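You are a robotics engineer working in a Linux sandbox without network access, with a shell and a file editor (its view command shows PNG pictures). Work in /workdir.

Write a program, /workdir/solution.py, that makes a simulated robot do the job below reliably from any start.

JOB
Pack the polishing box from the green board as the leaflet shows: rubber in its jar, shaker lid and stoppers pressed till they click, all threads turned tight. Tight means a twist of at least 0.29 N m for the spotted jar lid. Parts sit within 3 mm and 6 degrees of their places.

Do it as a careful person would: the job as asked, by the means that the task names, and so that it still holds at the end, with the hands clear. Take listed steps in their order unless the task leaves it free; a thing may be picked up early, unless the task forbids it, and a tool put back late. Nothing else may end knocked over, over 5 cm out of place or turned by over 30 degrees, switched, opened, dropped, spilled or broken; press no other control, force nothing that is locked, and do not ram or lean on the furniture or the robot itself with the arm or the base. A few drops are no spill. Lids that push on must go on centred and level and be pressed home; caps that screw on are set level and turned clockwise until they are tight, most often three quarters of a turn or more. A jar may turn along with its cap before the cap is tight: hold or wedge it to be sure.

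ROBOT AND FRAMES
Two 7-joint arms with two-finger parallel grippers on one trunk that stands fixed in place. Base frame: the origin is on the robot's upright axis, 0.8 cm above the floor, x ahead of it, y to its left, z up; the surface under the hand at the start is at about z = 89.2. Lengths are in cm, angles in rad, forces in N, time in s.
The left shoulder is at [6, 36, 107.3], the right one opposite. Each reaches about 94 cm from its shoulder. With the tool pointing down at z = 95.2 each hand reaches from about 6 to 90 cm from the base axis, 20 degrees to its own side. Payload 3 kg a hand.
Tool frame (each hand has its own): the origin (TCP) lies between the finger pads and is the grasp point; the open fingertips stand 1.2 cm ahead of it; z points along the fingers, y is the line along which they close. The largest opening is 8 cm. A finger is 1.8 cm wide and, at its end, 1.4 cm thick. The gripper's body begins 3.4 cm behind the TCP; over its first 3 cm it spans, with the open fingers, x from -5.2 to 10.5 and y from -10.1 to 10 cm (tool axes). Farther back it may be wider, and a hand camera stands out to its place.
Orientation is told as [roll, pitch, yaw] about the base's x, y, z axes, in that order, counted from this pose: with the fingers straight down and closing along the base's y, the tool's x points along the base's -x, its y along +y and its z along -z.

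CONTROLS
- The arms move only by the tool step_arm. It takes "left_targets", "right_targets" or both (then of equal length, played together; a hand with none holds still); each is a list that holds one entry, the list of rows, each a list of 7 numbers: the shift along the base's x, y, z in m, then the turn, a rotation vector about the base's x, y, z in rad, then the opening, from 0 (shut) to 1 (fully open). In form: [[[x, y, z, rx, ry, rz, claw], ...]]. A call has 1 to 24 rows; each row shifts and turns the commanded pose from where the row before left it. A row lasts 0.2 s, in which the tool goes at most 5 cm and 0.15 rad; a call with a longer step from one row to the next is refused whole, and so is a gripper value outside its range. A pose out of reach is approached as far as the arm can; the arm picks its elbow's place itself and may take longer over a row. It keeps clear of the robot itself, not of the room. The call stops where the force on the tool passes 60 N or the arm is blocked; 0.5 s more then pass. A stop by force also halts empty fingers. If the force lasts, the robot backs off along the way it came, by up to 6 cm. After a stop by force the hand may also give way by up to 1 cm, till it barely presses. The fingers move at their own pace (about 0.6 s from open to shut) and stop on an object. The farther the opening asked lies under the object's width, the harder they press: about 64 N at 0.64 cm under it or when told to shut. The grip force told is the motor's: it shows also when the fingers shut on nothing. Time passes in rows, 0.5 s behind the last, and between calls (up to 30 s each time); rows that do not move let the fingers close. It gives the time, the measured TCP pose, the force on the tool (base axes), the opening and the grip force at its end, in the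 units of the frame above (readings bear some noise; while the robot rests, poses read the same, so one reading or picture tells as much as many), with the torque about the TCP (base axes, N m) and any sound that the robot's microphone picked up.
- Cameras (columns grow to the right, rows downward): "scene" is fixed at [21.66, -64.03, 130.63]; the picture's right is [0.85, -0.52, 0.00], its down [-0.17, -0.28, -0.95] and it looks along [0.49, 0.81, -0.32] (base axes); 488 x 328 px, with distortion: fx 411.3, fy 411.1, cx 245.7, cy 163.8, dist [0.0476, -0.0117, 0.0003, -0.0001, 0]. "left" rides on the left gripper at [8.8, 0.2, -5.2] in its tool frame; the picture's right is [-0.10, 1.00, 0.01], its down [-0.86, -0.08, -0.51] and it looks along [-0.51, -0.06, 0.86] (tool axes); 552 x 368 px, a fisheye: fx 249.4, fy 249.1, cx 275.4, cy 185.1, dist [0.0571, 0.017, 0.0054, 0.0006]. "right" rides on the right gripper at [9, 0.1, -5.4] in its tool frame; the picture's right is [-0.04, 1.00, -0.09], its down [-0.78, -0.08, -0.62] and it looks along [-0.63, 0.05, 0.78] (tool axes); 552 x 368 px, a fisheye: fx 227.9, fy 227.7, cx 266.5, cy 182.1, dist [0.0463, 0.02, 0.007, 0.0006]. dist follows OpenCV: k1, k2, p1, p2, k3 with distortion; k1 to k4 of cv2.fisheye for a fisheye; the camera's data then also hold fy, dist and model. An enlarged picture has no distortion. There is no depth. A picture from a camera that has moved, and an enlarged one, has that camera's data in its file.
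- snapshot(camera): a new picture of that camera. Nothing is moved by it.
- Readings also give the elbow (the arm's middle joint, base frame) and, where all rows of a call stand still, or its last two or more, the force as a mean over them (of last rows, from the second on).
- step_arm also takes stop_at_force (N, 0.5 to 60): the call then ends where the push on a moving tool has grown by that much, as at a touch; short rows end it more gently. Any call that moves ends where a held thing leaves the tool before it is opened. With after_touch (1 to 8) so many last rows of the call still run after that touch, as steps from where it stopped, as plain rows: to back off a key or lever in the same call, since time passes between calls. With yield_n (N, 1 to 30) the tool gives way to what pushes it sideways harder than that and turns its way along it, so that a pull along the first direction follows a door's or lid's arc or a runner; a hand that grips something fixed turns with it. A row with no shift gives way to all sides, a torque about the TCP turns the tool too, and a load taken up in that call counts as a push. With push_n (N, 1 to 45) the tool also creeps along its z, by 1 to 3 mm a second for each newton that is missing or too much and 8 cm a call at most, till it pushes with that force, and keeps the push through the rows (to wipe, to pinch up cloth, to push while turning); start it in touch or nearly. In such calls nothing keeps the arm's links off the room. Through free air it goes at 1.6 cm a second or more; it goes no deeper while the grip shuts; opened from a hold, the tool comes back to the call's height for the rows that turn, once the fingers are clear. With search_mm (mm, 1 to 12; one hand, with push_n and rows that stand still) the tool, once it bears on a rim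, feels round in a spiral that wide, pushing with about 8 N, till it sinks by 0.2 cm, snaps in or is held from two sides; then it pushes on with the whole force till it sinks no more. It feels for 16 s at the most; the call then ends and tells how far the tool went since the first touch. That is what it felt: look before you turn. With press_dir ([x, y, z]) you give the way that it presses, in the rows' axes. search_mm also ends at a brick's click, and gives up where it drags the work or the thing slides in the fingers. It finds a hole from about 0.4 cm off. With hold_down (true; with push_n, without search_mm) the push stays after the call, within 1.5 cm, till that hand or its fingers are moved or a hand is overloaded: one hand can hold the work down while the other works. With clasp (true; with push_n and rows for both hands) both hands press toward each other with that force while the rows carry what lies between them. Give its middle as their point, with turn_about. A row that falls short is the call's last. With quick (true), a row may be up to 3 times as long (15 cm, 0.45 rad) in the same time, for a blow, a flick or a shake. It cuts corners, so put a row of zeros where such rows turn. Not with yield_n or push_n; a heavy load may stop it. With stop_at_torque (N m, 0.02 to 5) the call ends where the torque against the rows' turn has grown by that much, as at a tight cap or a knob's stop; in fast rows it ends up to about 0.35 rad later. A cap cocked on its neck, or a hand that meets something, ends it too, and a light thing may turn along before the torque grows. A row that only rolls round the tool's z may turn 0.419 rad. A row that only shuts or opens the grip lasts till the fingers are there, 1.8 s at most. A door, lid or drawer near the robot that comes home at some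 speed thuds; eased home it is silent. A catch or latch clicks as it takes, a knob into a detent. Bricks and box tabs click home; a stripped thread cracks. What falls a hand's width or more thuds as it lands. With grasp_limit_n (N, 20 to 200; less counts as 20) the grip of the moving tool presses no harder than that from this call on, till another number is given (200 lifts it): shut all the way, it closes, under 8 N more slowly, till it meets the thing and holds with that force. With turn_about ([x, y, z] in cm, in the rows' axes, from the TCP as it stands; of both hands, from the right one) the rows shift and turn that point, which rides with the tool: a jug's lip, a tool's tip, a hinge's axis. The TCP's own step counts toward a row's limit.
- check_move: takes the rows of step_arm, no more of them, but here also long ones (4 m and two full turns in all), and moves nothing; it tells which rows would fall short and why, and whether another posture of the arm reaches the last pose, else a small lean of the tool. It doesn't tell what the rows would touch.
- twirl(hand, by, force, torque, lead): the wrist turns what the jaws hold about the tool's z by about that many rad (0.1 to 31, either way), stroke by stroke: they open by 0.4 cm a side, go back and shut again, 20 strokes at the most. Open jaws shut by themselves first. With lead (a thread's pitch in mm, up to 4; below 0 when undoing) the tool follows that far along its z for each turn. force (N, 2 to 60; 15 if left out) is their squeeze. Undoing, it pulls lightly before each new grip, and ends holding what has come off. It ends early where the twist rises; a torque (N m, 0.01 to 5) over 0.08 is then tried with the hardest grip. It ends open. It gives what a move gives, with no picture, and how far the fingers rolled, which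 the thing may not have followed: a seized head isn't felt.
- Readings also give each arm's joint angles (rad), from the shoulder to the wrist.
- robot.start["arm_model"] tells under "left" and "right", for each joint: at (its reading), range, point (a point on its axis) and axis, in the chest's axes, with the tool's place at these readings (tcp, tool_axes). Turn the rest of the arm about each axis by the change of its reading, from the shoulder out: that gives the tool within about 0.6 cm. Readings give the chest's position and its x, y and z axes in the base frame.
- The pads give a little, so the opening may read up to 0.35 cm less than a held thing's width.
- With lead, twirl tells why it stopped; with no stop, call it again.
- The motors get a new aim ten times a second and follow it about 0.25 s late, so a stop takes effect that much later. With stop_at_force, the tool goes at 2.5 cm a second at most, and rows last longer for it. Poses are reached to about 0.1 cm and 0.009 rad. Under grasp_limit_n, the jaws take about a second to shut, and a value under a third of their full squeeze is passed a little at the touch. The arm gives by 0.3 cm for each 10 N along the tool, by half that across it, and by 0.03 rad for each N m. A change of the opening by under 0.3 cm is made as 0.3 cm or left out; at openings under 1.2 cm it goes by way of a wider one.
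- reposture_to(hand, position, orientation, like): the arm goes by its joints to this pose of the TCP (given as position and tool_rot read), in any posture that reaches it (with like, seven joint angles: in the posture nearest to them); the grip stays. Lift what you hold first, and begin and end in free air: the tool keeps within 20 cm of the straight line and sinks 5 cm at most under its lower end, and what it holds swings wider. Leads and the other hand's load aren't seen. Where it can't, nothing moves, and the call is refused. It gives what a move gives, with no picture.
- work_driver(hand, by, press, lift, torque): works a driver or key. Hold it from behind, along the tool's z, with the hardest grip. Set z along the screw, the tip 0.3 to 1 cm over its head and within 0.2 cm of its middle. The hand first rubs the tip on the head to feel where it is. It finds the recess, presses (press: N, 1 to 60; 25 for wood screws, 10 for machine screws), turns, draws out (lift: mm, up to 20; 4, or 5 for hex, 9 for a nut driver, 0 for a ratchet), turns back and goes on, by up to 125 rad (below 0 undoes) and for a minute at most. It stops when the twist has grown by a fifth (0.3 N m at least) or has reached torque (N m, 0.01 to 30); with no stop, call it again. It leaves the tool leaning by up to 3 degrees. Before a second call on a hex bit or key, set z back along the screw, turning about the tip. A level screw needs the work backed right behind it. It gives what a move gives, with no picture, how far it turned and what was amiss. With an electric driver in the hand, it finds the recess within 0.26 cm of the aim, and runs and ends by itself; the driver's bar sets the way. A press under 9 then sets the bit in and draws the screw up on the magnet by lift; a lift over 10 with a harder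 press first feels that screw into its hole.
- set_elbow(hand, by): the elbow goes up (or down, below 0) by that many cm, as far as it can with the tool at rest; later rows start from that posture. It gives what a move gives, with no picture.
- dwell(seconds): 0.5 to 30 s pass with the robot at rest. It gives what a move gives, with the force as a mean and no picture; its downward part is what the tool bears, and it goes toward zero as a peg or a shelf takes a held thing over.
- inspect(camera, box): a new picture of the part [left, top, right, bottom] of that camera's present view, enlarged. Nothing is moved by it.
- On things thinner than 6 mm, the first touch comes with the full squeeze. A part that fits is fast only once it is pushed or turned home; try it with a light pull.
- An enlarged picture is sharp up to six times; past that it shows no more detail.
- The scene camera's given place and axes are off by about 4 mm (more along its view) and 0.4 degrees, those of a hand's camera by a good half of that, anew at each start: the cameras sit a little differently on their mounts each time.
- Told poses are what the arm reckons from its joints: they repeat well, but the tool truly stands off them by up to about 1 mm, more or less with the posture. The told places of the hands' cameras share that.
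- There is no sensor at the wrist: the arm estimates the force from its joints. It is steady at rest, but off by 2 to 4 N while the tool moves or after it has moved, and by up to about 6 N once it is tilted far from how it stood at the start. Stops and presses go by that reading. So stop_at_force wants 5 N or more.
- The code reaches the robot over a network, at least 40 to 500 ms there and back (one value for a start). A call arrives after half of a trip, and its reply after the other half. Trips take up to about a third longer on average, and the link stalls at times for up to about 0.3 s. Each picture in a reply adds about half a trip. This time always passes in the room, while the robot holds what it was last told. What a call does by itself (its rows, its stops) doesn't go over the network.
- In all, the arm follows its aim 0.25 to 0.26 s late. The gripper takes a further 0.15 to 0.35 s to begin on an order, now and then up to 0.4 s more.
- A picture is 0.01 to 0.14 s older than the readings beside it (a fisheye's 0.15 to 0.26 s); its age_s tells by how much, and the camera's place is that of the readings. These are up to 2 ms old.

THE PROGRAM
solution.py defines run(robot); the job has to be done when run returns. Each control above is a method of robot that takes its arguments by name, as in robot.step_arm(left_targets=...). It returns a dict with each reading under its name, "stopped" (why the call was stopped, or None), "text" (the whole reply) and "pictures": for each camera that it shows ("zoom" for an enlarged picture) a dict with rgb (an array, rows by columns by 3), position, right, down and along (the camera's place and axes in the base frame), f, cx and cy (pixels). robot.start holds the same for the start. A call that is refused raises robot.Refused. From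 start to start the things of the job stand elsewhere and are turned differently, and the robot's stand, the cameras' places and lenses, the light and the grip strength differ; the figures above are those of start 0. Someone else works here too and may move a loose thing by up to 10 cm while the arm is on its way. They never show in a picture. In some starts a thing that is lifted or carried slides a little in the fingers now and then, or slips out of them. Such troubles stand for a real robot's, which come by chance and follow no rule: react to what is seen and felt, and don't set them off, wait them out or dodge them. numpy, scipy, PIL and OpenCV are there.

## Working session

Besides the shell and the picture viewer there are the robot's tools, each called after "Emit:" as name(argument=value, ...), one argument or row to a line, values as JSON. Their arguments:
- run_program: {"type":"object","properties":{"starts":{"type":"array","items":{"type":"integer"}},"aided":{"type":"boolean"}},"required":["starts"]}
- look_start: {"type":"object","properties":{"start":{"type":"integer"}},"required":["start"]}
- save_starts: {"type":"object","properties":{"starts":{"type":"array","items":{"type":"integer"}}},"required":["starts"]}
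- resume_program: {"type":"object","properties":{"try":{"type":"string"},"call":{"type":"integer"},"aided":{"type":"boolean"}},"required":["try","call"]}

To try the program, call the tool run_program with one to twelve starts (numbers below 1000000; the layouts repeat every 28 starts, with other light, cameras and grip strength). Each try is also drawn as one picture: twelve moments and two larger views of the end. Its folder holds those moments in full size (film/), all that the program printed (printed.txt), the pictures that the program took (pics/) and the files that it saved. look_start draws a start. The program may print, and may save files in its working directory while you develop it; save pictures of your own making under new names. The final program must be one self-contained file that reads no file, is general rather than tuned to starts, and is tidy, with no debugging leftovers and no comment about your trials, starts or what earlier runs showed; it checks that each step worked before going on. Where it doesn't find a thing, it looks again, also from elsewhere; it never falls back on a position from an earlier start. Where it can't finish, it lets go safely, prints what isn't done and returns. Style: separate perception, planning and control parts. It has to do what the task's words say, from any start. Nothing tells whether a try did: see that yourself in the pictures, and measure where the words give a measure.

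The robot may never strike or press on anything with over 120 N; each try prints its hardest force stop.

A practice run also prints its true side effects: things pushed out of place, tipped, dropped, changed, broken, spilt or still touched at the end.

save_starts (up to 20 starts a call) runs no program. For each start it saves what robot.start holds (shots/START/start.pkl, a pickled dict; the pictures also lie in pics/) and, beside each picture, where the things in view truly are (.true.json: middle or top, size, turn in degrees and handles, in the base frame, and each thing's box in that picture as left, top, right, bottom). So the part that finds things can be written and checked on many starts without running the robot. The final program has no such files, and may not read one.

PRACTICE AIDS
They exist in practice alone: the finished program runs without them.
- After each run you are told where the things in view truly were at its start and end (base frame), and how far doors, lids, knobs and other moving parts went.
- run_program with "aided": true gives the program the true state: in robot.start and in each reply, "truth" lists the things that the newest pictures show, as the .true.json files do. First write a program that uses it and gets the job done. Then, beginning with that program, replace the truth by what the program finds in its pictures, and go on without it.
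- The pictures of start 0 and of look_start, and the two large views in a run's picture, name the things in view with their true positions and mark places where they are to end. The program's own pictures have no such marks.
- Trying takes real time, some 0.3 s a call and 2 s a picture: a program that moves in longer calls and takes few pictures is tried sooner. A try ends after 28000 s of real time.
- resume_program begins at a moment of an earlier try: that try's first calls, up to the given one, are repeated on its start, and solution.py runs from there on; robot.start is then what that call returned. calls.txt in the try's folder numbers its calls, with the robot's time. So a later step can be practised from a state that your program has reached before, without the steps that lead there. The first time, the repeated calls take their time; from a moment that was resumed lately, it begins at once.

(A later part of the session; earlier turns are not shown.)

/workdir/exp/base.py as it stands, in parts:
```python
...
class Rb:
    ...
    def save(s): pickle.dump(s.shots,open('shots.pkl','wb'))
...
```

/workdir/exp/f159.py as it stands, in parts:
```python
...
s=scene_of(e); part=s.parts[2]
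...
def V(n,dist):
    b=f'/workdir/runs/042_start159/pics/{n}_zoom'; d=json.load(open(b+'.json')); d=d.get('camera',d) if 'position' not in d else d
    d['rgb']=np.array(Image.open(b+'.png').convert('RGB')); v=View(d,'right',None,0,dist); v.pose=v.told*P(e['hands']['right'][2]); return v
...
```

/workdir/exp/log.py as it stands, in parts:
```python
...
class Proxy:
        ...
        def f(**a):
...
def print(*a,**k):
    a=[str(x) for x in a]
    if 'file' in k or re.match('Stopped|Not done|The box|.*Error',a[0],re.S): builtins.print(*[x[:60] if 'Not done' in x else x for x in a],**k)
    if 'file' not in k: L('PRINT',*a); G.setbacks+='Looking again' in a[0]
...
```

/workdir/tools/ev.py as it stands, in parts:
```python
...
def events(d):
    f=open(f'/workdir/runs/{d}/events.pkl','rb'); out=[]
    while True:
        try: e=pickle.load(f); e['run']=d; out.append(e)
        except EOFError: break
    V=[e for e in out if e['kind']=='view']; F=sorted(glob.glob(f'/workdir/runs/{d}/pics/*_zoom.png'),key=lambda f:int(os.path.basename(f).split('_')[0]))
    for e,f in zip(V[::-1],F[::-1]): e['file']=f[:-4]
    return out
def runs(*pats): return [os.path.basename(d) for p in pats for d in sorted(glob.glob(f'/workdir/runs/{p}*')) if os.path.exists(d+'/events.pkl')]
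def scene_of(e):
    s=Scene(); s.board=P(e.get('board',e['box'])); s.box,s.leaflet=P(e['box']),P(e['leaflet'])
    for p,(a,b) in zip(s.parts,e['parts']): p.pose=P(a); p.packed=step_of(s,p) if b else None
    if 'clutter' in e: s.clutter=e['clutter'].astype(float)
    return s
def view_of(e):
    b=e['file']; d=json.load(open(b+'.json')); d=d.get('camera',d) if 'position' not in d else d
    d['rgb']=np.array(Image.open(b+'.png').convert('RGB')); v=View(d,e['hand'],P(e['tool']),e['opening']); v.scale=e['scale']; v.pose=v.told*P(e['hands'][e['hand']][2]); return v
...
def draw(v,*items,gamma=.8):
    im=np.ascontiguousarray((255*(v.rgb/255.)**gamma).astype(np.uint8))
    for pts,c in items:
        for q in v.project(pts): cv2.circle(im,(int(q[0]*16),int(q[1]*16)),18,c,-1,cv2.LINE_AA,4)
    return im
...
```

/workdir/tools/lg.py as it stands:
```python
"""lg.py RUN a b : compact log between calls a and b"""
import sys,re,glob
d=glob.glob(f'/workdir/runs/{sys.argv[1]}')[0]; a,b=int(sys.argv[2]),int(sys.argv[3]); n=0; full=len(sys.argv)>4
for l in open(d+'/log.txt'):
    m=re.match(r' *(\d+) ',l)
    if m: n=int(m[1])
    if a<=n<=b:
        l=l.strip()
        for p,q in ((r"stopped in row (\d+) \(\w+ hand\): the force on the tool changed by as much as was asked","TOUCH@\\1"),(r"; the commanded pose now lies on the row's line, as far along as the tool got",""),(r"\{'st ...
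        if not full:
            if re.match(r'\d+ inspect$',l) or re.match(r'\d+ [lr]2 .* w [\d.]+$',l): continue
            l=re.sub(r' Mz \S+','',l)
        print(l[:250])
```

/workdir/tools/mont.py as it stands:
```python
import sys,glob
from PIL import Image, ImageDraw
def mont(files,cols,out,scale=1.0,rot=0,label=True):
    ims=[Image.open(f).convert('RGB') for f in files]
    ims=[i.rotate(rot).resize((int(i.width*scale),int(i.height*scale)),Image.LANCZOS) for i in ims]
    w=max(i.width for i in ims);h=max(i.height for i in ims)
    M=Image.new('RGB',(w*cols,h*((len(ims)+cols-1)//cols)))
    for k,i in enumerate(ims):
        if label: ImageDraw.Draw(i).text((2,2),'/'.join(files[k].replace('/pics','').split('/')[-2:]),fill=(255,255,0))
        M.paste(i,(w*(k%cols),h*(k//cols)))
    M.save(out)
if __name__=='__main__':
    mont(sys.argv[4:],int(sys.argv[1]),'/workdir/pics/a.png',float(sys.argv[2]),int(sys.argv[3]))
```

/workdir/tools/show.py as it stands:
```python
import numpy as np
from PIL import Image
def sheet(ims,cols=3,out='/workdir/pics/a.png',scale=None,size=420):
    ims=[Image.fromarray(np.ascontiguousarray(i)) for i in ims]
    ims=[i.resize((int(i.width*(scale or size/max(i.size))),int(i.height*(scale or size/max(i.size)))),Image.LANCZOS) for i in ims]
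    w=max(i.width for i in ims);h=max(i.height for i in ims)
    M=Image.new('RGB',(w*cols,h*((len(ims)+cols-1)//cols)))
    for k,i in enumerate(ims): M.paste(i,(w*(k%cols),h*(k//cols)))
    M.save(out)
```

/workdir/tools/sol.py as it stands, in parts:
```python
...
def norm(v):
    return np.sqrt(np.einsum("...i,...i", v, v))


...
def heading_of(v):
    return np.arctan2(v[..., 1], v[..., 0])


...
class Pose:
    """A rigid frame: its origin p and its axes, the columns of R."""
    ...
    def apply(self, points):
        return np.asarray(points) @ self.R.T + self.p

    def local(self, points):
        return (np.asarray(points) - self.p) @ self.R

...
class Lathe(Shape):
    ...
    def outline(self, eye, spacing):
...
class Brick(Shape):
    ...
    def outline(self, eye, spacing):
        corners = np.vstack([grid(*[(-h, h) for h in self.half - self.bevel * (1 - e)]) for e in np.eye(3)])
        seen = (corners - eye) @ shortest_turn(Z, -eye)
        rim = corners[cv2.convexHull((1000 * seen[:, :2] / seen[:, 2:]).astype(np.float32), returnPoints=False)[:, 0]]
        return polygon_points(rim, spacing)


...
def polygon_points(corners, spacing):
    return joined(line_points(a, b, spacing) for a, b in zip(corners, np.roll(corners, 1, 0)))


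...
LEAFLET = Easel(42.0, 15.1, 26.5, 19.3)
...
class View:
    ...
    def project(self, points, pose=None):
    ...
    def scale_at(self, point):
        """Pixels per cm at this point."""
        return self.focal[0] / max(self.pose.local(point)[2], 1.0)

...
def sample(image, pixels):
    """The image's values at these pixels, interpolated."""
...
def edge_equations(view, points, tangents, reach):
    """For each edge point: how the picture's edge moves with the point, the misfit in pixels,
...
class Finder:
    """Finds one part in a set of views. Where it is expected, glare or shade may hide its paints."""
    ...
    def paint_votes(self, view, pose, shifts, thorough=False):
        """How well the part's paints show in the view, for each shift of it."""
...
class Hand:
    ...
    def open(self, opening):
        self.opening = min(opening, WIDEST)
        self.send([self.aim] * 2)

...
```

View /workdir/pics/a.png

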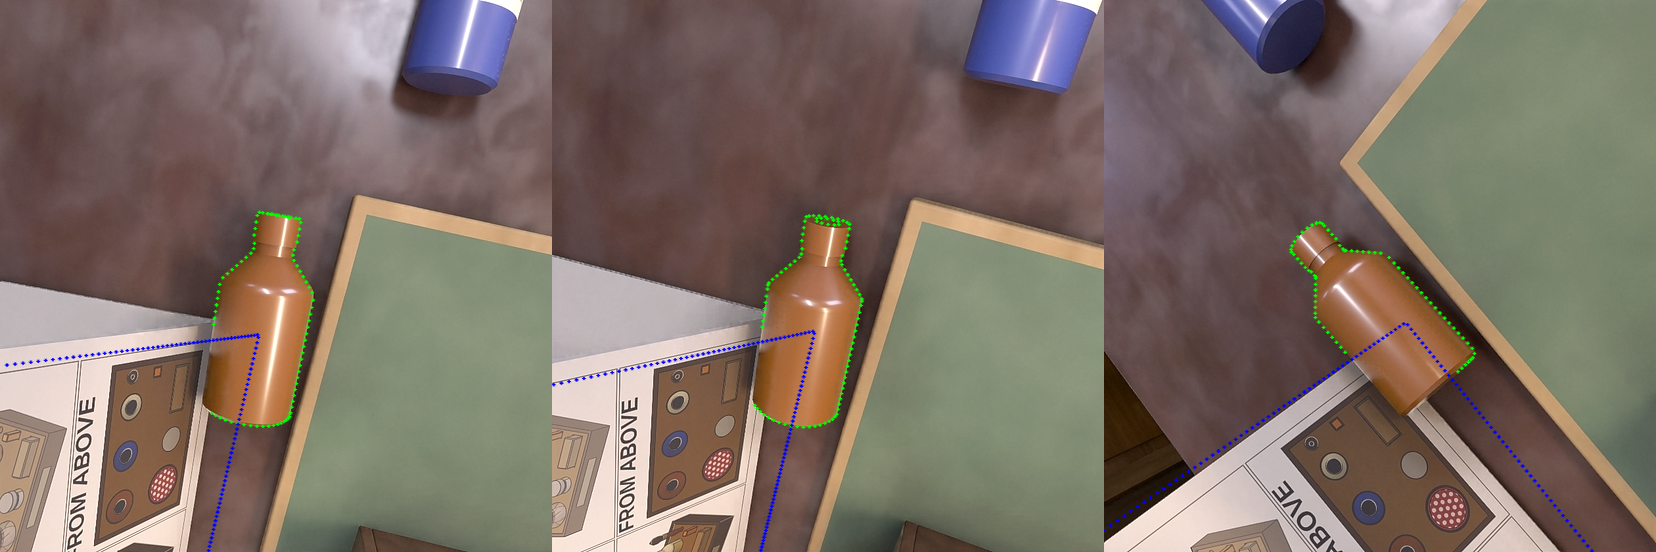

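```bash
cd /workdir && cat > exp/leaf2.py <<'E'
from ev import *
for d in runs('037','038','040','041','043'):
    E=events(d); e=[x for x in E if x['kind']=='advance'][0]; s=scene_of(e)
    t=[t for n,t in E[-1]['truth'].items() if 'leaf' in n][0]
    print(d,s.board.local(s.leaflet.p),s.board.local(t['centre']),t['size'],round(t['yaw']-np.degrees(heading_of(s.board.R[:,0])),1), 'MISS' if abs(s.board.local(s.leaflet.p)[0])<.02 and abs(s.board.local(s.leaflet.p)[1]-23.75)<.03 else '')
E
./py exp/leaf2.py
```

```text
037_start107 [ 0.03 23.78 12.26] [-0.04 25.68 12.04] [42.0, 19.3, 26.5] 0.3 
037_start108 [-0.11 23.82 12.23] [ 0.03 25.61 11.94] [42.0, 19.3, 26.5] -0.4 
037_start109 [ 0.02 23.71 12.29] [ 0.01 25.65 12.13] [42.0, 19.3, 26.5] -0.2 
037_start110 [ 0.04 23.67 12.27] [ 0.01 25.75 12.1 ] [42.0, 19.3, 26.5] -0.4 
037_start111 [-0.36 23.75 12.15] [-0.75 25.77 12.02] [42.0, 19.3, 26.5] 1.2 
037_start112 [-2.1  23.81 12.24] [-1.99 25.79 11.95] [42.0, 19.3, 26.5] 0.1 
037_start113 [ 0.01 23.72 12.27] [-0.08 25.64 12.02] [42.0, 19.3, 26.5] -0.1 MISS
037_start114 [ 0.17 23.82 12.23] [ 0.33 25.59 12.04] [42.0, 19.3, 26.5] 0.1 
037_start115 [ 0.04 23.73 12.27] [ 0.08 25.61 12.07] [42.0, 19.3, 26.5] 0.0 
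037_start85 [ 0.04 23.76 12.25] [ 0.02 25.73 12.04] [42.0, 19.3, 26.5] -0.4 
037_start96 [ 0.24 23.88 12.16] [ 0.25 25.68 12.09] [42.0, 19.3, 26.5] -0.7 
037_start98 [-0.23 23.89 12.24] [-0.16 25.75 12.01] [42.0, 19.3, 26.5] 0.7 
038_start116 [ 0.42 23.84 12.26] [ 0.41 25.7  12.09] [42.0, 19.3, 26.5] 0.8 
038_start117 [ 0.29 23.73 12.28] [ 0.32 25.8  12.09] [42.0, 19.3, 26.5] 1.3 
038_start118 [-0.   23.71 12.24] [-0.01 25.74 11.94] [42.0, 19.3, 26.5] -0.5 Traceback (most recent call last):
  File "/workdir/exp/leaf2.py", line 4, in <module>
    t=[t for n,t in E[-1]['truth'].items() if 'leaf' in n][0]
      ~~~~~~~~~~~~~~~~~~~~~~~~~~~~~~~~~~~~~~~~~~~~~~~~~~~~^^^
IndexError: list index out of range
```

```bash
cd /workdir && ls runs/042_start159/pics/*_zoom.png | awk -F/ '{split($NF,a,"_"); if (a[1]+0>=330 && a[1]+0<=480) printf "%s ", a[1]}'; cat > exp/f159b.py <<'E'
exec(open('/workdir/exp/f159.py').read().split('vs=[')[0])
N=[int(os.path.basename(f)[:3]) for f in sorted(glob.glob('/workdir/runs/042_start159/pics/*_zoom.png'))]
N=[n for n in N if 335<=n<=385]+[518,520,533]
ims=[]
for n in N:
    v=V(n,30); im=draw(v,(s.leaflet.apply(polygon_points(LEAFLET.corners,.3)[0]),(0,0,255))); im=cv2.resize(im,(330,330)); cv2.putText(im,str(n),(5,15),0,.5,(255,255,0)); ims.append(im)
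ims+= [0*ims[0]]*(-len(ims)%5)
Image.fromarray(np.vstack([np.hstack(ims[i:i+5]) for i in range(0,len(ims),5)])).save('pics/a.png')
E
./py exp/f159b.py
```

```text
330 338 343 348 351 354 357 364 366 374 375 378 381 385 389 392 395 402 405 408 412 415 419 423 426 429 434 437 441 444 447 450 456 459 462 466 469 472 478 polish bottle leaflet [-0.   23.74 12.35] [([90.4, -6.9, 104.0], -109.0)] [ 88.48  -6.35 104.28]
```

View /workdir/pics/a.png

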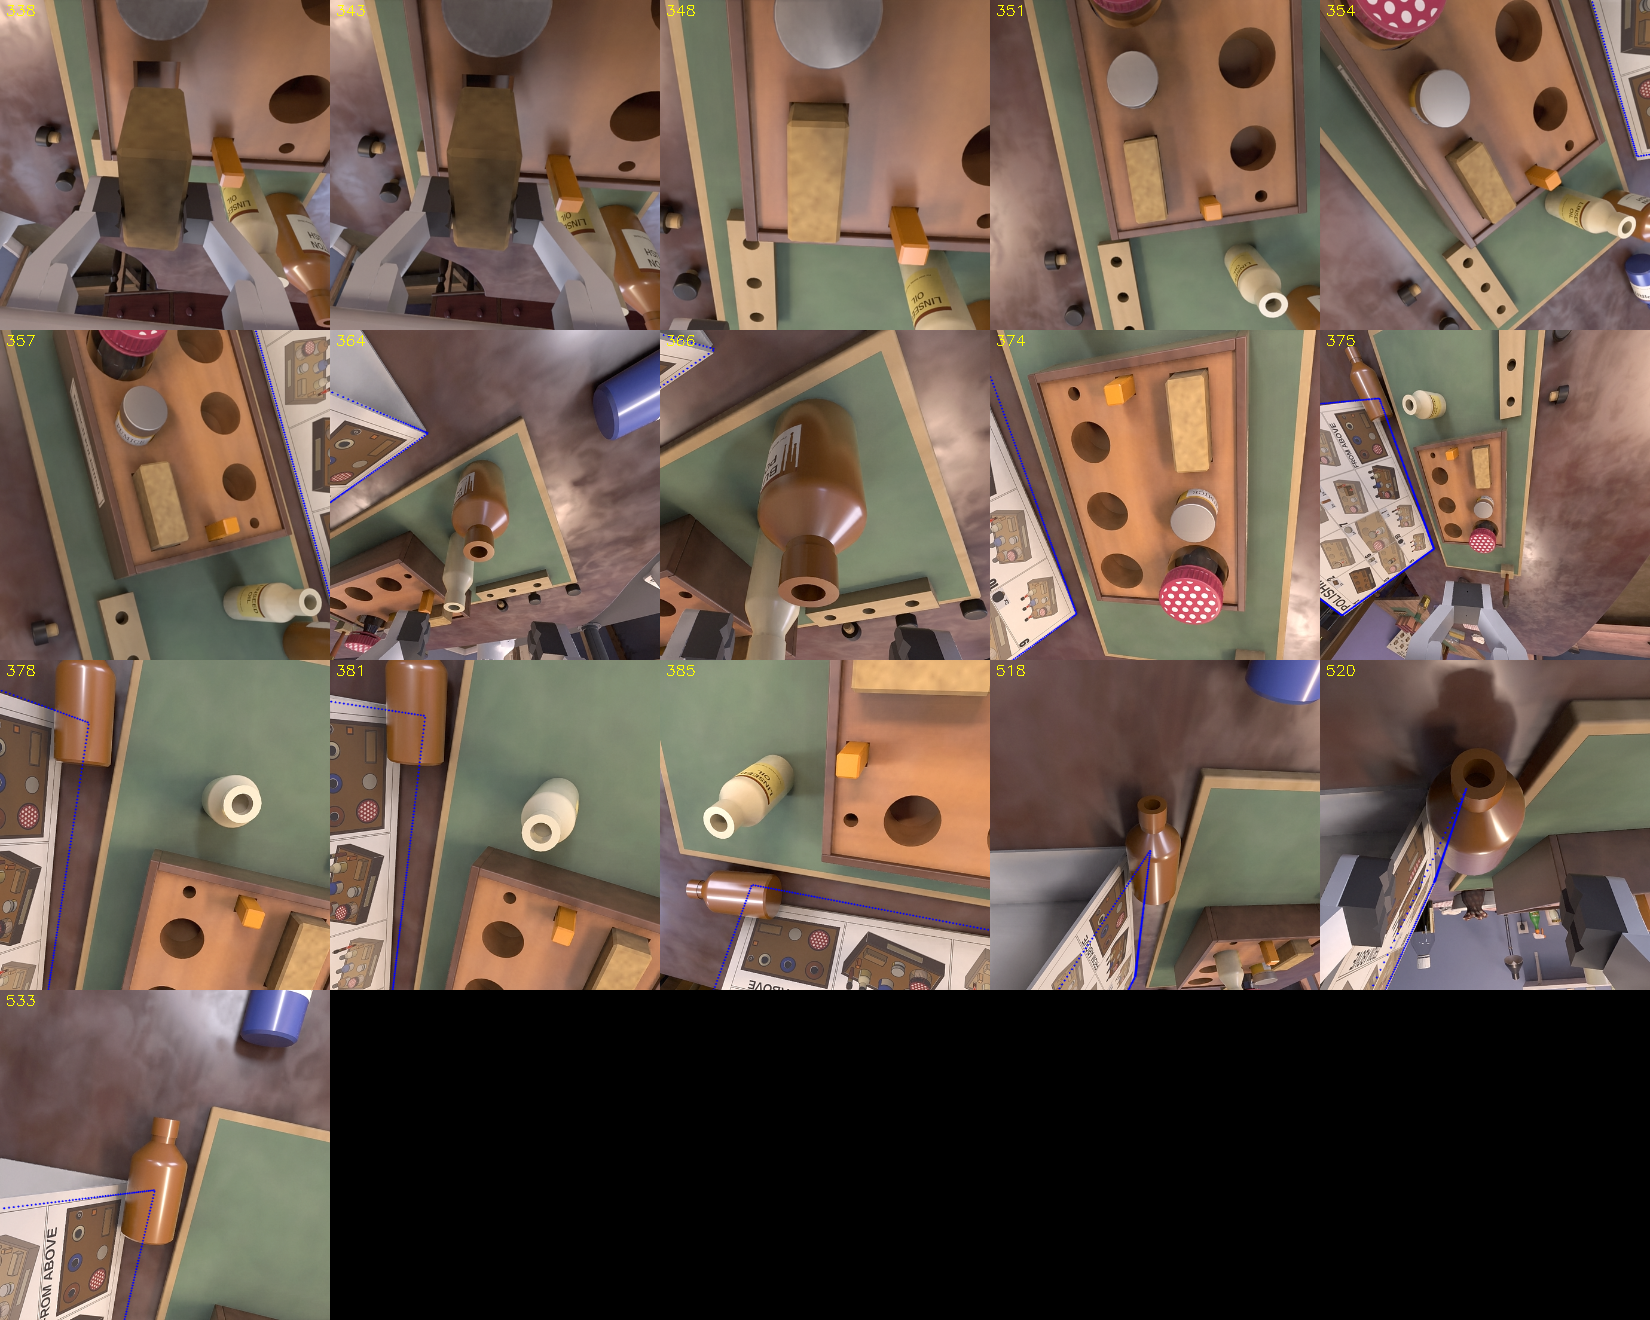

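```bash
cd /workdir && cat > solution.py <<'E'
def run(robot):
    print([l for l in robot.start["text"].split("\n") if not l.startswith(("chest","left_j","right_j"))][:16])
E
F=$(ls runs/042_start155/pics/*_zoom.png | awk -F/ '{split($NF,a,"_"); if (a[1]+0>=70 && a[1]+0<=420) print}'); echo $F | wc -w; ./py tools/mont.py 11 0.27 0 $F; awk '{printf "%s:%s:%s ", $1,int($2),substr($4,1,2)}' runs/042_start155/calls.txt | cut -c1-4500
```

```text
68
1:5:st 2:7:se 3:7:ch 4:11:st 5:11:in 6:16:st 7:20:st 8:20:ch 9:25:st 10:25:in 11:26:ch 12:31:st 13:31:in 14:32:ch 15:36:st 16:37:in 17:37:ch 18:41:st 19:42:in 20:42:ch 21:45:st 22:46:in 23:46:ch 24:50:st 25:50:in 26:51:ch 27:56:st 28:58:st 29:58:in 30:63:st 31:63:ch 32:69:st 33:71:st 34:71:in 35:72:ch 36:76:st 37:77:in 38:77:ch 39:82:st 40:83:se 41:84:in 42:84:ch 43:88:st 44:90:se 45:90:in 46:91:ch 47:94:st 48:95:in 49:95:ch 50:99:st 51:100:in 52:100:ch 53:104:st 54:104:in 55:134:ch 56:137:st 57:139:se 58:139:in 59:140:ch 60:143:st 61:143:in 62:144:ch 63:146:st 64:147:in 65:148:ch 66:151:st 67:151:in 68:152:ch 69:155:st 70:155:in 71:156:ch 72:158:st 73:158:in 74:167:st 75:168:ch 76:174:st 77:175:st 78:175:in 79:178:st 80:178:in 81:180:st 82:183:st 83:185:st 84:187:st 85:187:ch 86:193:st 87:193:in 88:194:in 89:195:ch 90:201:st 91:201:in 92:202:ch 93:204:st 94:205:in 95:205:ch 96:210:st 97:210:in 98:212:ch 99:217:st 100:217:in 101:219:st 102:220:in 103:222:st 104:226:st 105:228:st 106:230:st 107:236:st 108:240:st 109:240:in 110:242:st 111:243:st 112:244:st 113:246:st 114:246:in 115:248:st 116:249:st 117:254:st 118:255:st 119:257:st 120:258:st 121:259:in 122:260:ch 123:263:st 124:264:in 125:266:st 126:266:in 127:269:st 128:273:st 129:276:st 130:280:st 131:283:st 132:283:in 133:286:st 134:286:in 135:290:st 136:292:st 137:293:st 138:295:st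 139:295:in 140:297:ch 141:301:st 142:301:in 143:304:st 144:304:in 145:310:st 146:312:st 147:315:st 148:320:st 149:320:in 150:322:st 151:323:st 152:324:in 153:328:st 154:330:st 155:331:st 156:332:st 157:333:in 158:333:ch 159:339:st 160:341:st 161:343:st 162:345:st 163:347:st 164:349:st 165:351:st 166:352:st 167:354:st 168:356:st 169:358:st 170:360:st 171:362:st 172:363:st 173:365:st 174:367:st 175:368:st 176:369:st 177:371:st 178:373:st 179:373:ch 180:379:st 181:385:st 182:387:st 183:388:st 184:390:st 185:392:st 186:394:st 187:395:st 188:396:st 189:397:st 190:398:st 191:400:st 192:401:st 193:402:st 194:403:st 195:405:st 196:406:st 197:407:st 198:408:st 199:410:st 200:411:st 201:412:st 202:413:st 203:415:st 204:416:st 205:417:st 206:418:st 207:420:st 208:421:st 209:422:st 210:424:st 211:425:st 212:426:st 213:427:st 214:429:st 215:430:st 216:432:st 217:433:st 218:435:st 219:437:st 220:437:ch 221:443:st 222:444:st 223:444:in 224:445:in 225:447:ch 226:451:st 227:451:in 228:454:st 229:454:in 230:459:st 231:462:st 232:465:st 233:469:st 234:469:in 235:471:st 236:471:in 237:476:st 238:478:st 239:479:st 240:481:st 241:481:in 242:505:ch 243:509:st 244:509:in 245:511:st 246:511:in 247:515:st 248:520:st 249:522:st 250:524:st 251:529:st 252:531:st 253:531:ch 254:537:st 255:537:in 256:538:in 257:539:ch 258:543:st 259:543:in 260:544:ch 261:548:st 262:548:in 263:549:ch 264:552:st 265:553:in 266:579:ch 267:585:st 268:588:st 269:589:in 270:592:st 271:592:in 272:595:st 273:598:st 274:601:st 275:603:st 276:605:st 277:606:ch 278:611:st 279:615:st 280:615:in 281:617:in 282:618:ch 283:622:st 284:622:in 285:623:ch 286:625:st 287:626:in 288:626:ch 289:629:st 290:629:in 291:634:ch 292:638:st 293:638:in 294:641:st 295:641:in 296:644:st 297:647:st 298:649:st 299:651:st 300:657:st 301:657:in 302:660:st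 303:660:in 304:663:st 305:681:st 306:683:st 307:684:st 308:686:st 309:687:ch 310:691:st 311:691:in 312:692:in 313:693:in 314:694:ch 315:697:st 316:701:st 317:703:st 318:704:st 319:706:st 320:720:st 321:721:st 322:722:ch 323:727:st 324:729:st 325:729:in 326:731:st 327:731:in 328:734:st 329:738:st 330:739:st 331:743:st 332:748:st 333:749:in 334:751:st 335:752:st 336:752:in 337:755:st 338:757:st 339:758:st 340:760:st 341:766:st 342:769:st 343:769:ch 344:774:st 345:775:in 346:775:ch 347:778:st 348:778:in 349:779:ch 350:782:st 351:782:in 352:795:st 353:796:ch 354:801:st 355:803:st 356:803:in 357:805:st 358:806:in 359:808:st 360:812:st 361:814:st 362:818:st 363:823:st 364:825:st 365:825:in 366:827:st 367:828:st 368:829:st 369:830:in 370:833:st 371:834:st 372:836:st 373:837:st 374:838:ch 375:841:st 376:841:in 377:842:ch 378:845:st 379:845:in 380:846:ch 381:849:st 382:850:in 383:854:ch 384:860:st 385:861:st 386:862:in 387:865:st 388:865:in 389:867:st 390:871:st 391:873:st 392:876:st 393:882:st 394:883:st 395:883:in 396:886:st 397:886:in 398:888:st 399:893:st 400:895:st 401:896:st 402:898:st 403:899:in 404:902:ch 405:908:st 406:909:st 407:910:in 408:912:st 409:913:in 410:917:st 411:921:st 412:922:st 413:925:st 414:930:st 415:932:st 416:933:in 417:935:st 418:935:in 419:938:st 420:940:st 421:941:st 422:944:st 423:944:ch 424:947:
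```

Emit:
resume_program(
  try="042_start159",
  call=476,
)

```text
start 159: the simulator could not run this start; take another
```

View /workdir/pics/a.png

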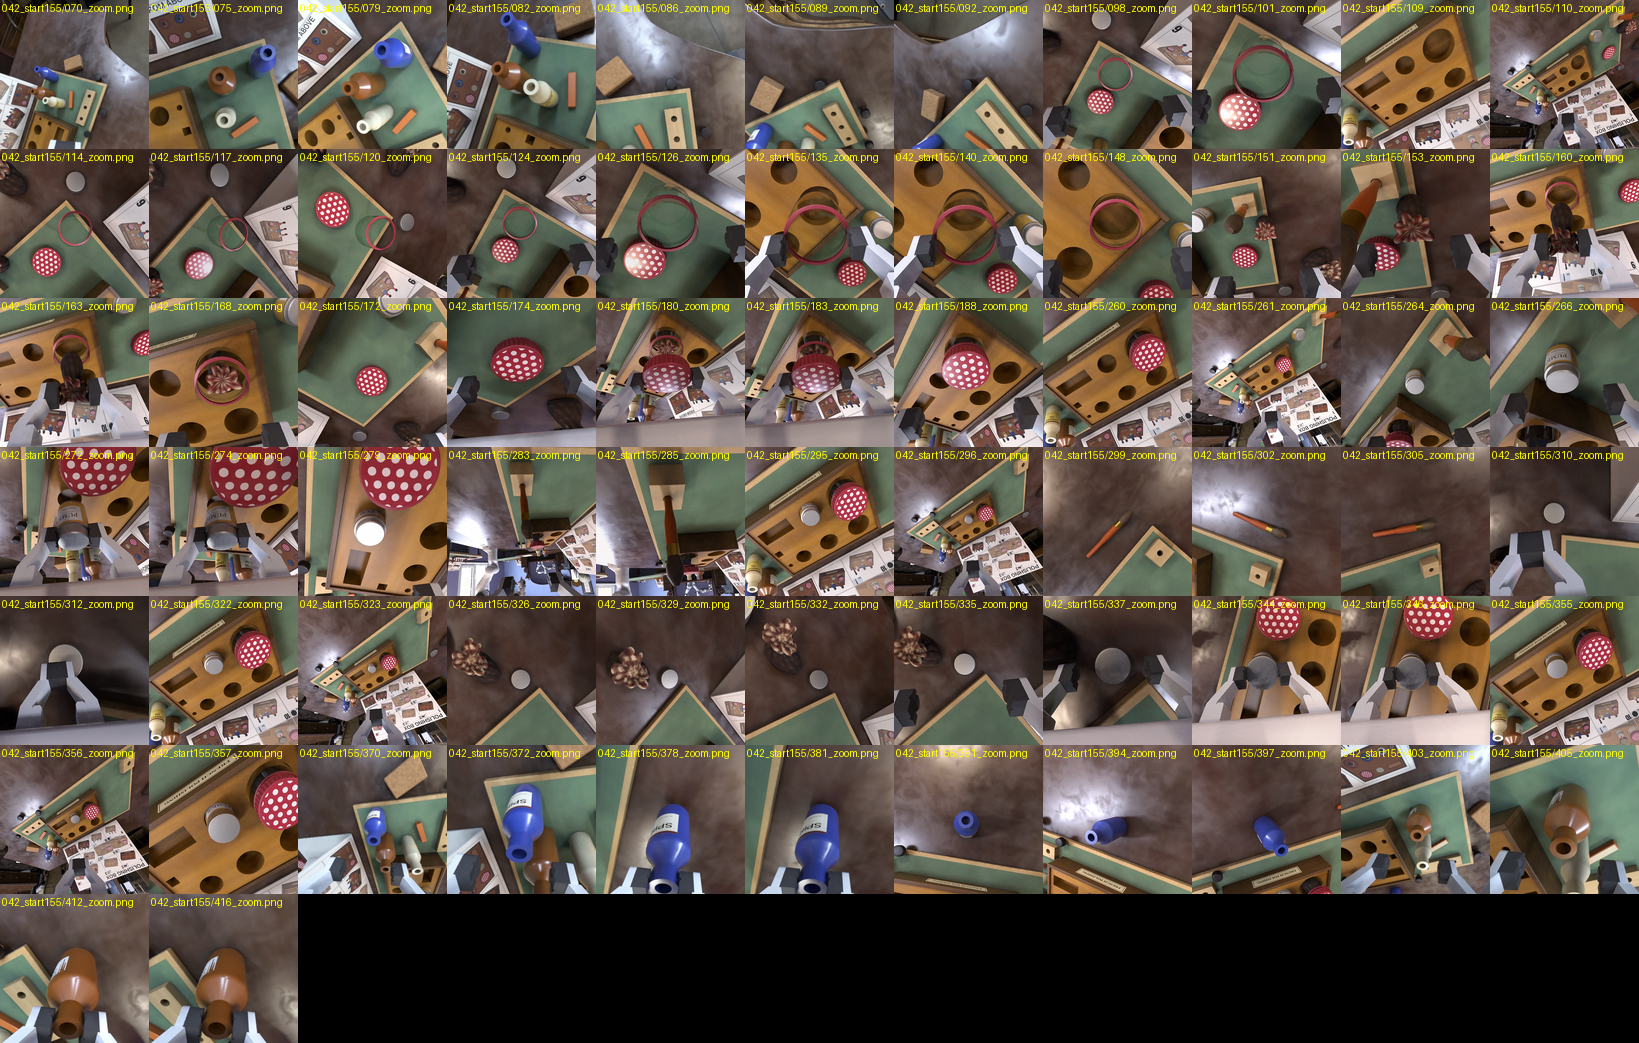

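```bash
cd /workdir && cp bak/final_v1.py solution.py; ./py tools/lg.py 043_start156 468 612 | cut -c1-200
```

```text
468 r5 [65.75,-21.09,107.21] [0,0,1.05] F [-1,0,-2] w 0
< press None stopper: [65.8,-21.12,103.38] tilt 0 err [-0.1,-0.02,0.18] tt 0
> advance =========== [stopper of the oil bottle] call 468 t 874 cpu 128
469 r20 [38,-52.05,122.2] [0,0,0] F [0,0,-1] w 0
470 check left hand would fall short: row 14,15,16 (row 14: the arm would meet the other arm; short by 0.4 cm and 0.035 rad; no clear posture reaches the last pose from here; it does with the tool tur
> run stopper: [41.55,-21.53,91.94] tilt 180 err [-0.05,-0.03,-0.06] tt 180 left leans [45,-23,45,-45] w 2.1 at [-0.25,0,-0.6] cost 7.1 to [28.95,-38.8,92.22] rest
472 l24 [40.42,-3.19,109.09] [0.4,0.44,-2] F [0,1,-1] w 3.95
473 l10 [41.3,-21.61,108.12] [0,0.78,-2.79] F [1,2,-1] w 3.95
475 l9 [41.27,-21.62,95.58] [0,0.78,-2.79] F [1,2,0] w 3.95
478 l15 [41.39,-21.51,92.53] [0,0.79,-2.79] F [0,1,0] w 3.95 sf
479 l3 [41.39,-21.52,92.54] [0,0.79,-2.79] F [1,1,1] w 1.98 {grasp_limit_n: 45}
< take stopper: [41.57,-21.47,91.97] tilt 180 err [-0.03,0.03,-0.03] tt 180
480 l6 [41.32,-21.5,94.93] [0,0.79,-2.79] F [1,1,-1] w 1.98   stopper2@[41.5,-21.5,94.4] y-68 t180
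481 l21 [28.78,-38.44,95.13] [-0.01,-0.39,-1.04] F [0,-1,1] w 1.98   stopper2@[29,-38.8,94.7] y31 t112 SW27 ez125 q[0.8,0.8,0.6,1.5,-0.8,0.7,0.7]
482 set_elbow [28.78,-38.44,95.14] SW27 ez125 q[0.8,0.8,0.6,1.5,-0.8,0.7,0.7]
< regard stopper: [29,-38.83,94.76] tilt 112 err [0,-0.03,0.06] tt 112 match 0.75
< sighted_place [0,0,0]
484 l5 [28.67,-38.47,93.47] [-0.01,-0.39,-1.04] F [0,-2,2] w 1.98   stopper2@[28.9,-38.9,93.1] y31 t112 SW28 ez124 q[0.8,0.8,0.6,1.5,-0.8,0.7,0.7]
485 set_elbow [28.67,-38.48,93.49] SW28 ez124 q[0.8,0.8,0.6,1.5,-0.8,0.7,0.7]
486 l2 [28.74,-38.34,93.49] [-0.01,-0.39,-1.04] F [0,-2,2] w 1.98   stopper2@[29,-38.7,93.1] y31 t112 SW28 ez124 q[0.8,0.8,0.6,1.5,-0.8,0.7,0.7]
487 set_elbow [28.74,-38.34,93.48] SW28 ez124 q[0.8,0.8,0.6,1.5,-0.8,0.7,0.7]
488 l2 [28.71,-38.36,93.5] [-0.01,-0.39,-1.05] F [0,-2,2] w 1.98   SW28 ez124 q[0.8,0.8,0.6,1.5,-0.8,0.7,0.7]
489 set_elbow [28.71,-38.36,93.51] SW28 ez124 q[0.8,0.8,0.6,1.5,-0.8,0.7,0.7]
< regard stopper: [28.93,-38.75,93.12] tilt 113 err [0.03,0.05,0.02] tt 113 match 0.71
< sighted_place [0,0,0]
> lower [28.72,-38.41,92.61]
491 l15 [28.7,-38.43,92.57] [-0.01,-0.39,-1.04] F [0,-2,3] w 1.98 sf TOUCH@10 stopper2@[28.9,-38.8,92.2] y31 t113 SW28 ez124 q[0.8,0.8,0.6,1.5,-0.8,0.7,0.7]
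< lower True left -0.04
492 l2 [28.7,-38.43,92.57] [-0.01,-0.39,-1.04] F [0,-2,2] w 3.95   stopper2@[29.1,-38.2,91.9] y33 t92 SW28 ez124 q[0.8,0.8,0.6,1.5,-0.8,0.7,0.7]
493 l3 [28.73,-38.41,94.56] [-0.01,-0.39,-1.05] F [0,-3,0] w 3.95   SW28 ez125 q[0.8,0.8,0.6,1.5,-0.8,0.7,0.7]
494 l7 [28.67,-38.38,107.86] [-0.01,-0.38,-1.05] F [0,-1,0] w 3.95   SW27 ez129 q[0.8,0.7,0.7,1.4,-0.6,0.9,0.6]
495 set_elbow [28.72,-38.39,107.9] SW15 ez130 q[1,0.6,0.4,1.4,-0.4,0.9,0.5]
< run stopper: [28.95,-38.8,92.22] tilt 112 err [-0.15,-0.6,0.32] tt 92
> locate stopper: [28.95,-38.8,92.22] tilt 112 err [-0.15,-0.6,0.32] tt 92
496 l24 [34.4,17.69,117.22] [-0.09,-0.12,-0.39] F [1,-2,1] w 3.95
497 l15 [37.94,51.93,122.3] [0.01,0,0] F [-1,-1,0] w 3.95   SW26 ez136 q[0.2,-0.7,-0.5,2.3,-0.3,1.6,-0.1]
498 set_elbow [37.94,51.88,122.32] SW13 ez137 q[-0.1,-0.7,-0.3,2.3,-0.2,1.5,-0.3]
500 r10 [37.78,-38.64,113.01] [0,0.5,0] F [-1,-2,0] w 0
503 r10 [26.48,-44.26,113.93] [0.25,0,0] F [0,0,-1] w 0
506 r8 [26.67,-32.17,113.64] [-0.24,-0.08,-0.33] F [-2,-2,-1] w 0   SW40 ez124 q[-0.3,-1.3,0.4,2.8,0.2,1.6,0.2]
507 set_elbow [26.69,-32.19,113.63] SW24 ez127 q[0,-1.2,0.3,2.8,0,1.6,0.4]
< locate stopper: [29.08,-38.29,91.92] tilt 90 err [-0.02,-0.09,0.02] tt 92
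> advance =========== [stopper of the oil bottle] call 508 t 946 cpu 136
> run stopper: [29.08,-38.29,91.92] tilt 90 err [-0.02,-0.09,0.02] tt 92 right leans [45,-45] w 2.1 at [-0.65,0,-0.1] cost 4.7 to [62.51,-26.95,103.38] SEAT
510 r11 [29.13,-38.29,107.9] [0,0.79,-1.01] F [-1,2,1] w 5.13
512 r9 [29.14,-38.29,95.23] [0,0.79,-1] F [0,0,1] w 5.13
515 r14 [28.98,-38.25,92.55] [0,0.79,-1] F [0,1,2] w 5.13 sf
516 r3 [28.98,-38.25,92.55] [0,0.79,-1] F [0,1,2] w 1.98 {grasp_limit_n: 45}
< take stopper: [29.05,-38.33,91.91] tilt 90 err [0.05,-0.03,0.01] tt 92
517 r4 [28.98,-38.26,93.76] [0,0.79,-1] F [0,1,-1] w 1.98   stopper2@[29,-38.3,93.1] y34 t92
518 r24 [50.59,-31.32,106.99] [0.72,-0.28,1.19] F [0,-1,-1] w 1.98   stopper2@[50.5,-30.7,106.9] y147 t46
519 r17 [63.2,-27.19,106.29] [-0.01,-0.79,2.63] F [0,0,-1] w 1.98   stopper2@[62.6,-26.9,106.4] y-144 t2
< regard stopper: [62.49,-26.71,106.45] tilt 2 err [-0.11,0.19,0.05] tt 2 match 1.05
< sighted_place [0.05,0.08,0]
521 r4 [63.29,-27.37,104.92] [0,-0.82,2.63] F [1,-1,2] w 1.98   stopper2@[62.7,-27,105] y-144 t0
< regard stopper: [62.59,-26.89,105.11] tilt 0 err [-0.11,0.11,0.11] tt 0 match 1.03
< sighted_place [0.04,0.08,0]
> lower [63.25,-27.34,103.19]
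523 r19 [63.31,-27.34,104.08] [0,-0.82,2.63] F [0,0,1] w 1.98 sf TOUCH@8 stopper2@[62.8,-27,104.2] y-144 t0
524 r4 [62.99,-27.36,104.1] [-0.01,-0.82,2.61] F [2,-2,6] w 1.98 {push_n: 12,search_mm: 3} went: [-0.27,0.01,0.02] stopper2@[62.4,-27,104.2] y-145 t0
< lower False left 0.91
525 r5 [62.85,-27.35,105.01] [0,-0.82,2.63] F [0,0,-2] w 1.98   stopper2@[62.3,-27,105.1] y-144 t0
< regard stopper: [62.15,-26.87,105.2] tilt 0 err [-0.15,0.13,0.1] tt 0 match 1.03
< sighted_place [0.09,0.08,0]
527 r2 [63.34,-27.29,104.86] [0.01,-0.83,2.62] F [-2,0,0] w 1.98   stopper2@[62.8,-27,105] y-144 t0
< regard stopper: [62.61,-26.91,105.06] tilt 0 err [-0.19,0.19,0.06] tt 0 match 1.04
< sighted_place [0.08,0.09,0]
> lower [63.29,-27.34,103.18]
533 r19 [63.28,-27.35,104.08] [0.01,-0.83,2.62] F [-1,1,3] w 1.98 sf TOUCH@7 stopper2@[62.7,-27,104.2] y-144 t0
534 r4 [63.18,-27.5,104.08] [-0.01,-0.83,2.62] F [0,0,8] w 1.98 {push_n: 12,search_mm: 3} went: [-0.14,-0.19,0.02] stopper2@[62.6,-27.2,104.2] y-145 t0
< lower False left 0.90
535 r5 [63.09,-27.53,105] [-0.01,-0.83,2.63] F [0,0,-2] w 1.98   stopper2@[62.5,-27.2,105.1] y-144 t0
< regard stopper: [62.39,-27.05,105.21] tilt 0 err [-0.21,0.15,0.11] tt 0 match 1.01
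< sighted_place [0.04,0.01,0]
537 r2 [63.28,-27.41,104.89] [0.01,-0.82,2.62] F [0,-2,-1] w 1.98   stopper2@[62.7,-27.1,105] y-144 t1
< regard stopper: [62.58,-26.93,105.09] tilt 0 err [-0.12,0.17,0.09] tt 1 match 1.02
< sighted_place [0.02,0.01,0]
> lower [63.23,-27.42,103.18]
539 r19 [63.32,-27.43,104.08] [0.01,-0.82,2.62] F [-1,-2,2] w 1.98 sf TOUCH@8 stopper2@[62.8,-27.1,104.2] y-144 t1
540 r4 [63.06,-27.38,104.12] [0,-0.83,2.61] F [3,-2,6] w 1.98 {push_n: 12,search_mm: 3} went: [-0.27,0.03,0.04] stopper2@[62.5,-27.1,104.2] y-145 t1
< lower False left 0.94
541 r5 [63.01,-27.41,105.01] [0,-0.83,2.62] F [-1,0,-2] w 1.98   stopper2@[62.4,-27.1,105.1] y-144 t1
< regard stopper: [62.31,-26.93,105.23] tilt 0 err [-0.19,0.17,0.13] tt 1 match 1.02
< sighted_place [0.05,0.05,0]
543 r2 [63.28,-27.33,104.87] [0,-0.83,2.62] F [-2,0,1] w 1.98   stopper2@[62.7,-27,105] y-144 t1
545 r2 [63.19,-27.47,104.86] [-0.01,-0.82,2.63] F [-1,0,-1] w 1.98   stopper2@[62.6,-27.2,105] y-144 t1
546 r2 [63.26,-27.33,104.86] [0,-0.83,2.62] F [-2,0,0] w 1.98   stopper2@[62.7,-27,105] y-144 t1
< regard stopper: [62.56,-26.85,105.07] tilt 0 err [-0.14,0.15,0.07] tt 1 match 1.03
< sighted_place [0.04,0.06,0]
> lower [63.26,-27.36,103.17]
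548 r19 [63.29,-27.35,104.07] [0,-0.83,2.62] F [1,-1,-1] w 1.98 sf TOUCH@8 stopper2@[62.7,-27,104.2] y-144 t1
549 r4 [63.13,-27.47,104.1] [0,-0.82,2.62] F [2,1,8] w 1.98 {push_n: 12,search_mm: 3} went: [-0.17,-0.13,0.03]
< lower False left 0.93
550 r5 [63.04,-27.51,104.96] [0,-0.82,2.63] F [-1,0,-2] w 1.98   stopper2@[62.5,-27.2,105.1] y-144 t1
> set_aside
551 r4 [63.03,-27.5,106.24] [0,-0.82,2.63] F [-1,0,-1] w 1.98   stopper2@[62.5,-27.2,106.3] y-144 t1
552 r24 [38.44,-35.55,99.01] [0.65,0.45,0.52] F [-1,1,1] w 1.98   stopper2@[38.6,-35.2,98.5] y97 t81
553 r12 [28.79,-38.68,95.24] [0,0.74,-0.53] F [-2,-1,-1] w 1.98   stopper2@[28.9,-38.7,94.6] y60 t91
< regard stopper: [28.94,-38.85,94.4] tilt 90 err [0.04,-0.15,-0.2] tt 91 match 1.11
< sighted_place [0,0,0]
555 r5 [28.78,-38.67,93.69] [0,0.74,-0.52] F [-1,1,0] w 1.98   stopper2@[28.9,-38.7,93.1] y61 t91
< regard stopper: [28.93,-38.83,92.87] tilt 90 err [0.03,-0.13,-0.23] tt 91 match 1.09
< sighted_place [0,0,0]
> lower [28.8,-38.63,92.75]
557 r15 [28.79,-38.66,92.55] [0,0.74,-0.52] F [-1,2,1] w 1.98 sf TOUCH@10 stopper2@[28.9,-38.7,91.9] y61 t91
< lower True left -0.20
559 r3 [28.8,-38.62,94.59] [0,0.74,-0.52] F [-2,1,-2] w 3.95
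560 r7 [28.79,-38.66,107.91] [0,0.74,-0.52] F [-1,-1,-3] w 3.95
! run the stopper did not go into its place
PRINT Looking again: the stopper did not go into its place.
562 r17 [52.59,-21.55,120.74] [-0.16,-0.19,0.72] F [-1,-1,0] w 0
566 r22 [54.63,-19.29,121.44] [0.26,0,-1.04] F [-2,0,0] w 0
< follow_box [61.74,-19.41,92.08] true [61.8,-19.4,94.6] board [61.91,-19.46,92.08] true [62,-19.5,92.8]
> locate stopper: [28.95,-38.8,91.93] tilt 90 err [0.05,0,0.03] tt 92
570 r18 [33.61,-46.3,113.06] [0.01,0.5,-1.05] F [0,0,1] w 0
573 r16 [26.58,-44.2,114] [0.25,0.01,0] F [1,1,0] w 0   SW-23 ez129 q[-0.1,-1.1,-0.3,2.7,0,1.6,-0.3]
574 set_elbow [26.58,-44.2,114] SW-17 ez129 q[-0.3,-1.1,-0.2,2.7,0,1.6,-0.4]
577 r8 [26.74,-32.06,113.66] [-0.23,-0.08,-0.34] F [-1,-2,0] w 0   SW39 ez124 q[-0.3,-1.3,0.4,2.8,0.2,1.6,0.2]
578 set_elbow [26.71,-32.13,113.65] SW22 ez127 q[0,-1.2,0.3,2.8,0,1.6,0.5]
< locate stopper: [28.85,-38.84,91.92] tilt 90 err [-0.05,-0.04,0.02] tt 92
> advance =========== [stopper of the oil bottle] call 579 t 1122 cpu 149
> run stopper: [28.85,-38.84,91.92] tilt 90 err [-0.05,-0.04,0.02] tt 92 right leans [45,-45] w 2.1 at [-0.65,0,0.75] cost 3.1 to [62.52,-26.97,103.38] SEAT
581 r10 [29.64,-39.27,107.86] [0.01,0.79,-0.51] F [-2,0,0] w 5.05
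583 r9 [29.64,-39.2,95.33] [0.01,0.79,-0.51] F [0,1,1] w 5.05
586 r14 [29.49,-39.33,92.63] [0,0.78,-0.51] F [-1,-1,1] w 5.05 sf
587 r3 [29.49,-39.33,92.53] [-0.01,0.79,-0.52] F [-2,-1,2] w 1.94 {grasp_limit_n: 45}  stopper2@[28.8,-38.9,91.9] y61 t92
< take stopper: [28.86,-38.89,91.92] tilt 90 err [0.06,0.01,0.02] tt 92
588 r4 [29.47,-39.31,94.07] [-0.01,0.79,-0.52] F [0,-1,-3] w 1.94   stopper2@[28.8,-38.9,93.5] y61 t92
589 r24 [54.39,-30.38,104.76] [0.59,-0.5,1.16] F [-2,0,-2] w 1.94   stopper2@[54,-29.9,104] y154 t32
590 r11 [62.77,-27.47,107.18] [0,-0.79,1.93] F [-1,-2,0] w 1.94   stopper2@[62.5,-26.9,106.4] y-178 t2
< regard stopper: [62.52,-26.81,106.41] tilt 0 err [0.02,0.09,0.01] tt 2 match 0.69
< sighted_place [0.04,0.02,0]
592 r4 [62.78,-27.59,105.85] [0,-0.79,1.93] F [-1,1,1] w 1.94   stopper2@[62.6,-27,105.1] y-178 t2
< regard stopper: [62.53,-26.93,105.08] tilt 0 err [-0.07,0.07,-0.02] tt 2 match 0.72
< sighted_place [0.04,0,0]
> lower [62.81,-27.64,104.15]
596 r19 [62.89,-27.63,104.96] [0,-0.8,1.93] F [-1,-2,1] w 1.94 sf TOUCH@9 stopper2@[62.7,-27,104.2] y-178 t1
597 r4 [62.73,-27.52,104.23] [-0.01,-0.8,1.94] F [-1,-1,2] w 1.94 {push_n: 12,search_mm: 3} went: [-0.14,0.13,-0.74]|it sank and bears again,or is held from two sides
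< lower True left 0.08
599 r3 [62.72,-27.53,106.24] [-0.01,-0.8,1.94] F [-1,1,-2] w 3.84
600 r3 [62.7,-27.49,111.01] [-0.01,-0.8,1.94] F [-1,1,-3] w 3.84
< run stopper: [62.52,-26.97,103.38] tilt 0 err [0.02,-0.17,0.08] tt 0
602 r20 [52.52,-21.59,120.74] [-0.16,-0.19,0.72] F [0,-1,-1] w 0
606 r22 [54.46,-19.21,121.43] [0.25,0,-1.05] F [-2,-1,-1] w 0
< follow_box [61.76,-19.44,92.08] true [61.8,-19.4,94.6] board [61.89,-19.47,92.08] true [62,-19.5,92.8]
< shows_down True [1.06,0.35]
< confirm stopper: [62.55,-27,103.38] tilt 0 err [0.05,-0.2,0.08] tt 0
> advance =========== [stopper of the oil bottle] call 609 t 1176 cpu 155
> press stopper: [62.55,-27,103.38] tilt 0 err [0.05,-0.2,0.08] tt 0
611 r22 [62.45,-27.05,107.26] [0,-0.01,0.88] F [-1,0,3] w 0
```

```bash
cd /workdir && cat > exp/f163.py <<'E'
from ev import *
E=events('043_start163'); V=[e for e in E if e['kind']=='view']
T=[np.array(c) for c in ([46.5,-8.1,93.1],[42.7,-23.7,93.1],[63.8,-30.5,91.9],[72.48,-15.63,91.84])]
ims=[]
for e in V:
    if e['n']>200 or 'locate' not in e['stack']: continue
    v=view_of(e)
    if v.scale<14: continue
    for k,t in enumerate(T):
        if norm(v.project(t)-v.size/2)<70:
            s=scene_of(e); part=s.parts[11+min(k,2)]; f=Finder(s,part,[v]); p=Pose(t)
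            q=v.project(t).astype(int); im=np.ascontiguousarray(cv2.resize(draw(v)[q[1]-60:q[1]+60,q[0]-60:q[0]+60],(240,240)))
            pts,tg,sh=f.outline(v,p); ed=edge_equations(v,pts,tg,1.5+.12*v.scale_at(t))[2].mean(); pv=f.paint_votes(v,p,np.zeros((1,3)),True)[0]
            c=sample(cv2.blur(v.rgb,(5,5)).astype(np.float32),v.project((t+1.1*Z)[None])); h=cv2.cvtColor(c[None],cv2.COLOR_RGB2HSV)[0,0]
            cv2.putText(im,f"{e['n']} e{ed:.2f} p{pv:.2f}",(5,15),0,.5,(255,255,0)); cv2.putText(im,f"{h[0]:.0f} {h[1]:.2f} {h[2]:.0f}",(5,230),0,.5,(255,255,0)); ims.append(im)
ims+= [0*ims[0]]*(-len(ims)%6)
Image.fromarray(np.vstack([np.hstack(ims[i:i+6]) for i in range(0,len(ims),6)])).save('pics/a.png')
E
./py exp/f163.py
```

```text
(no output)
```

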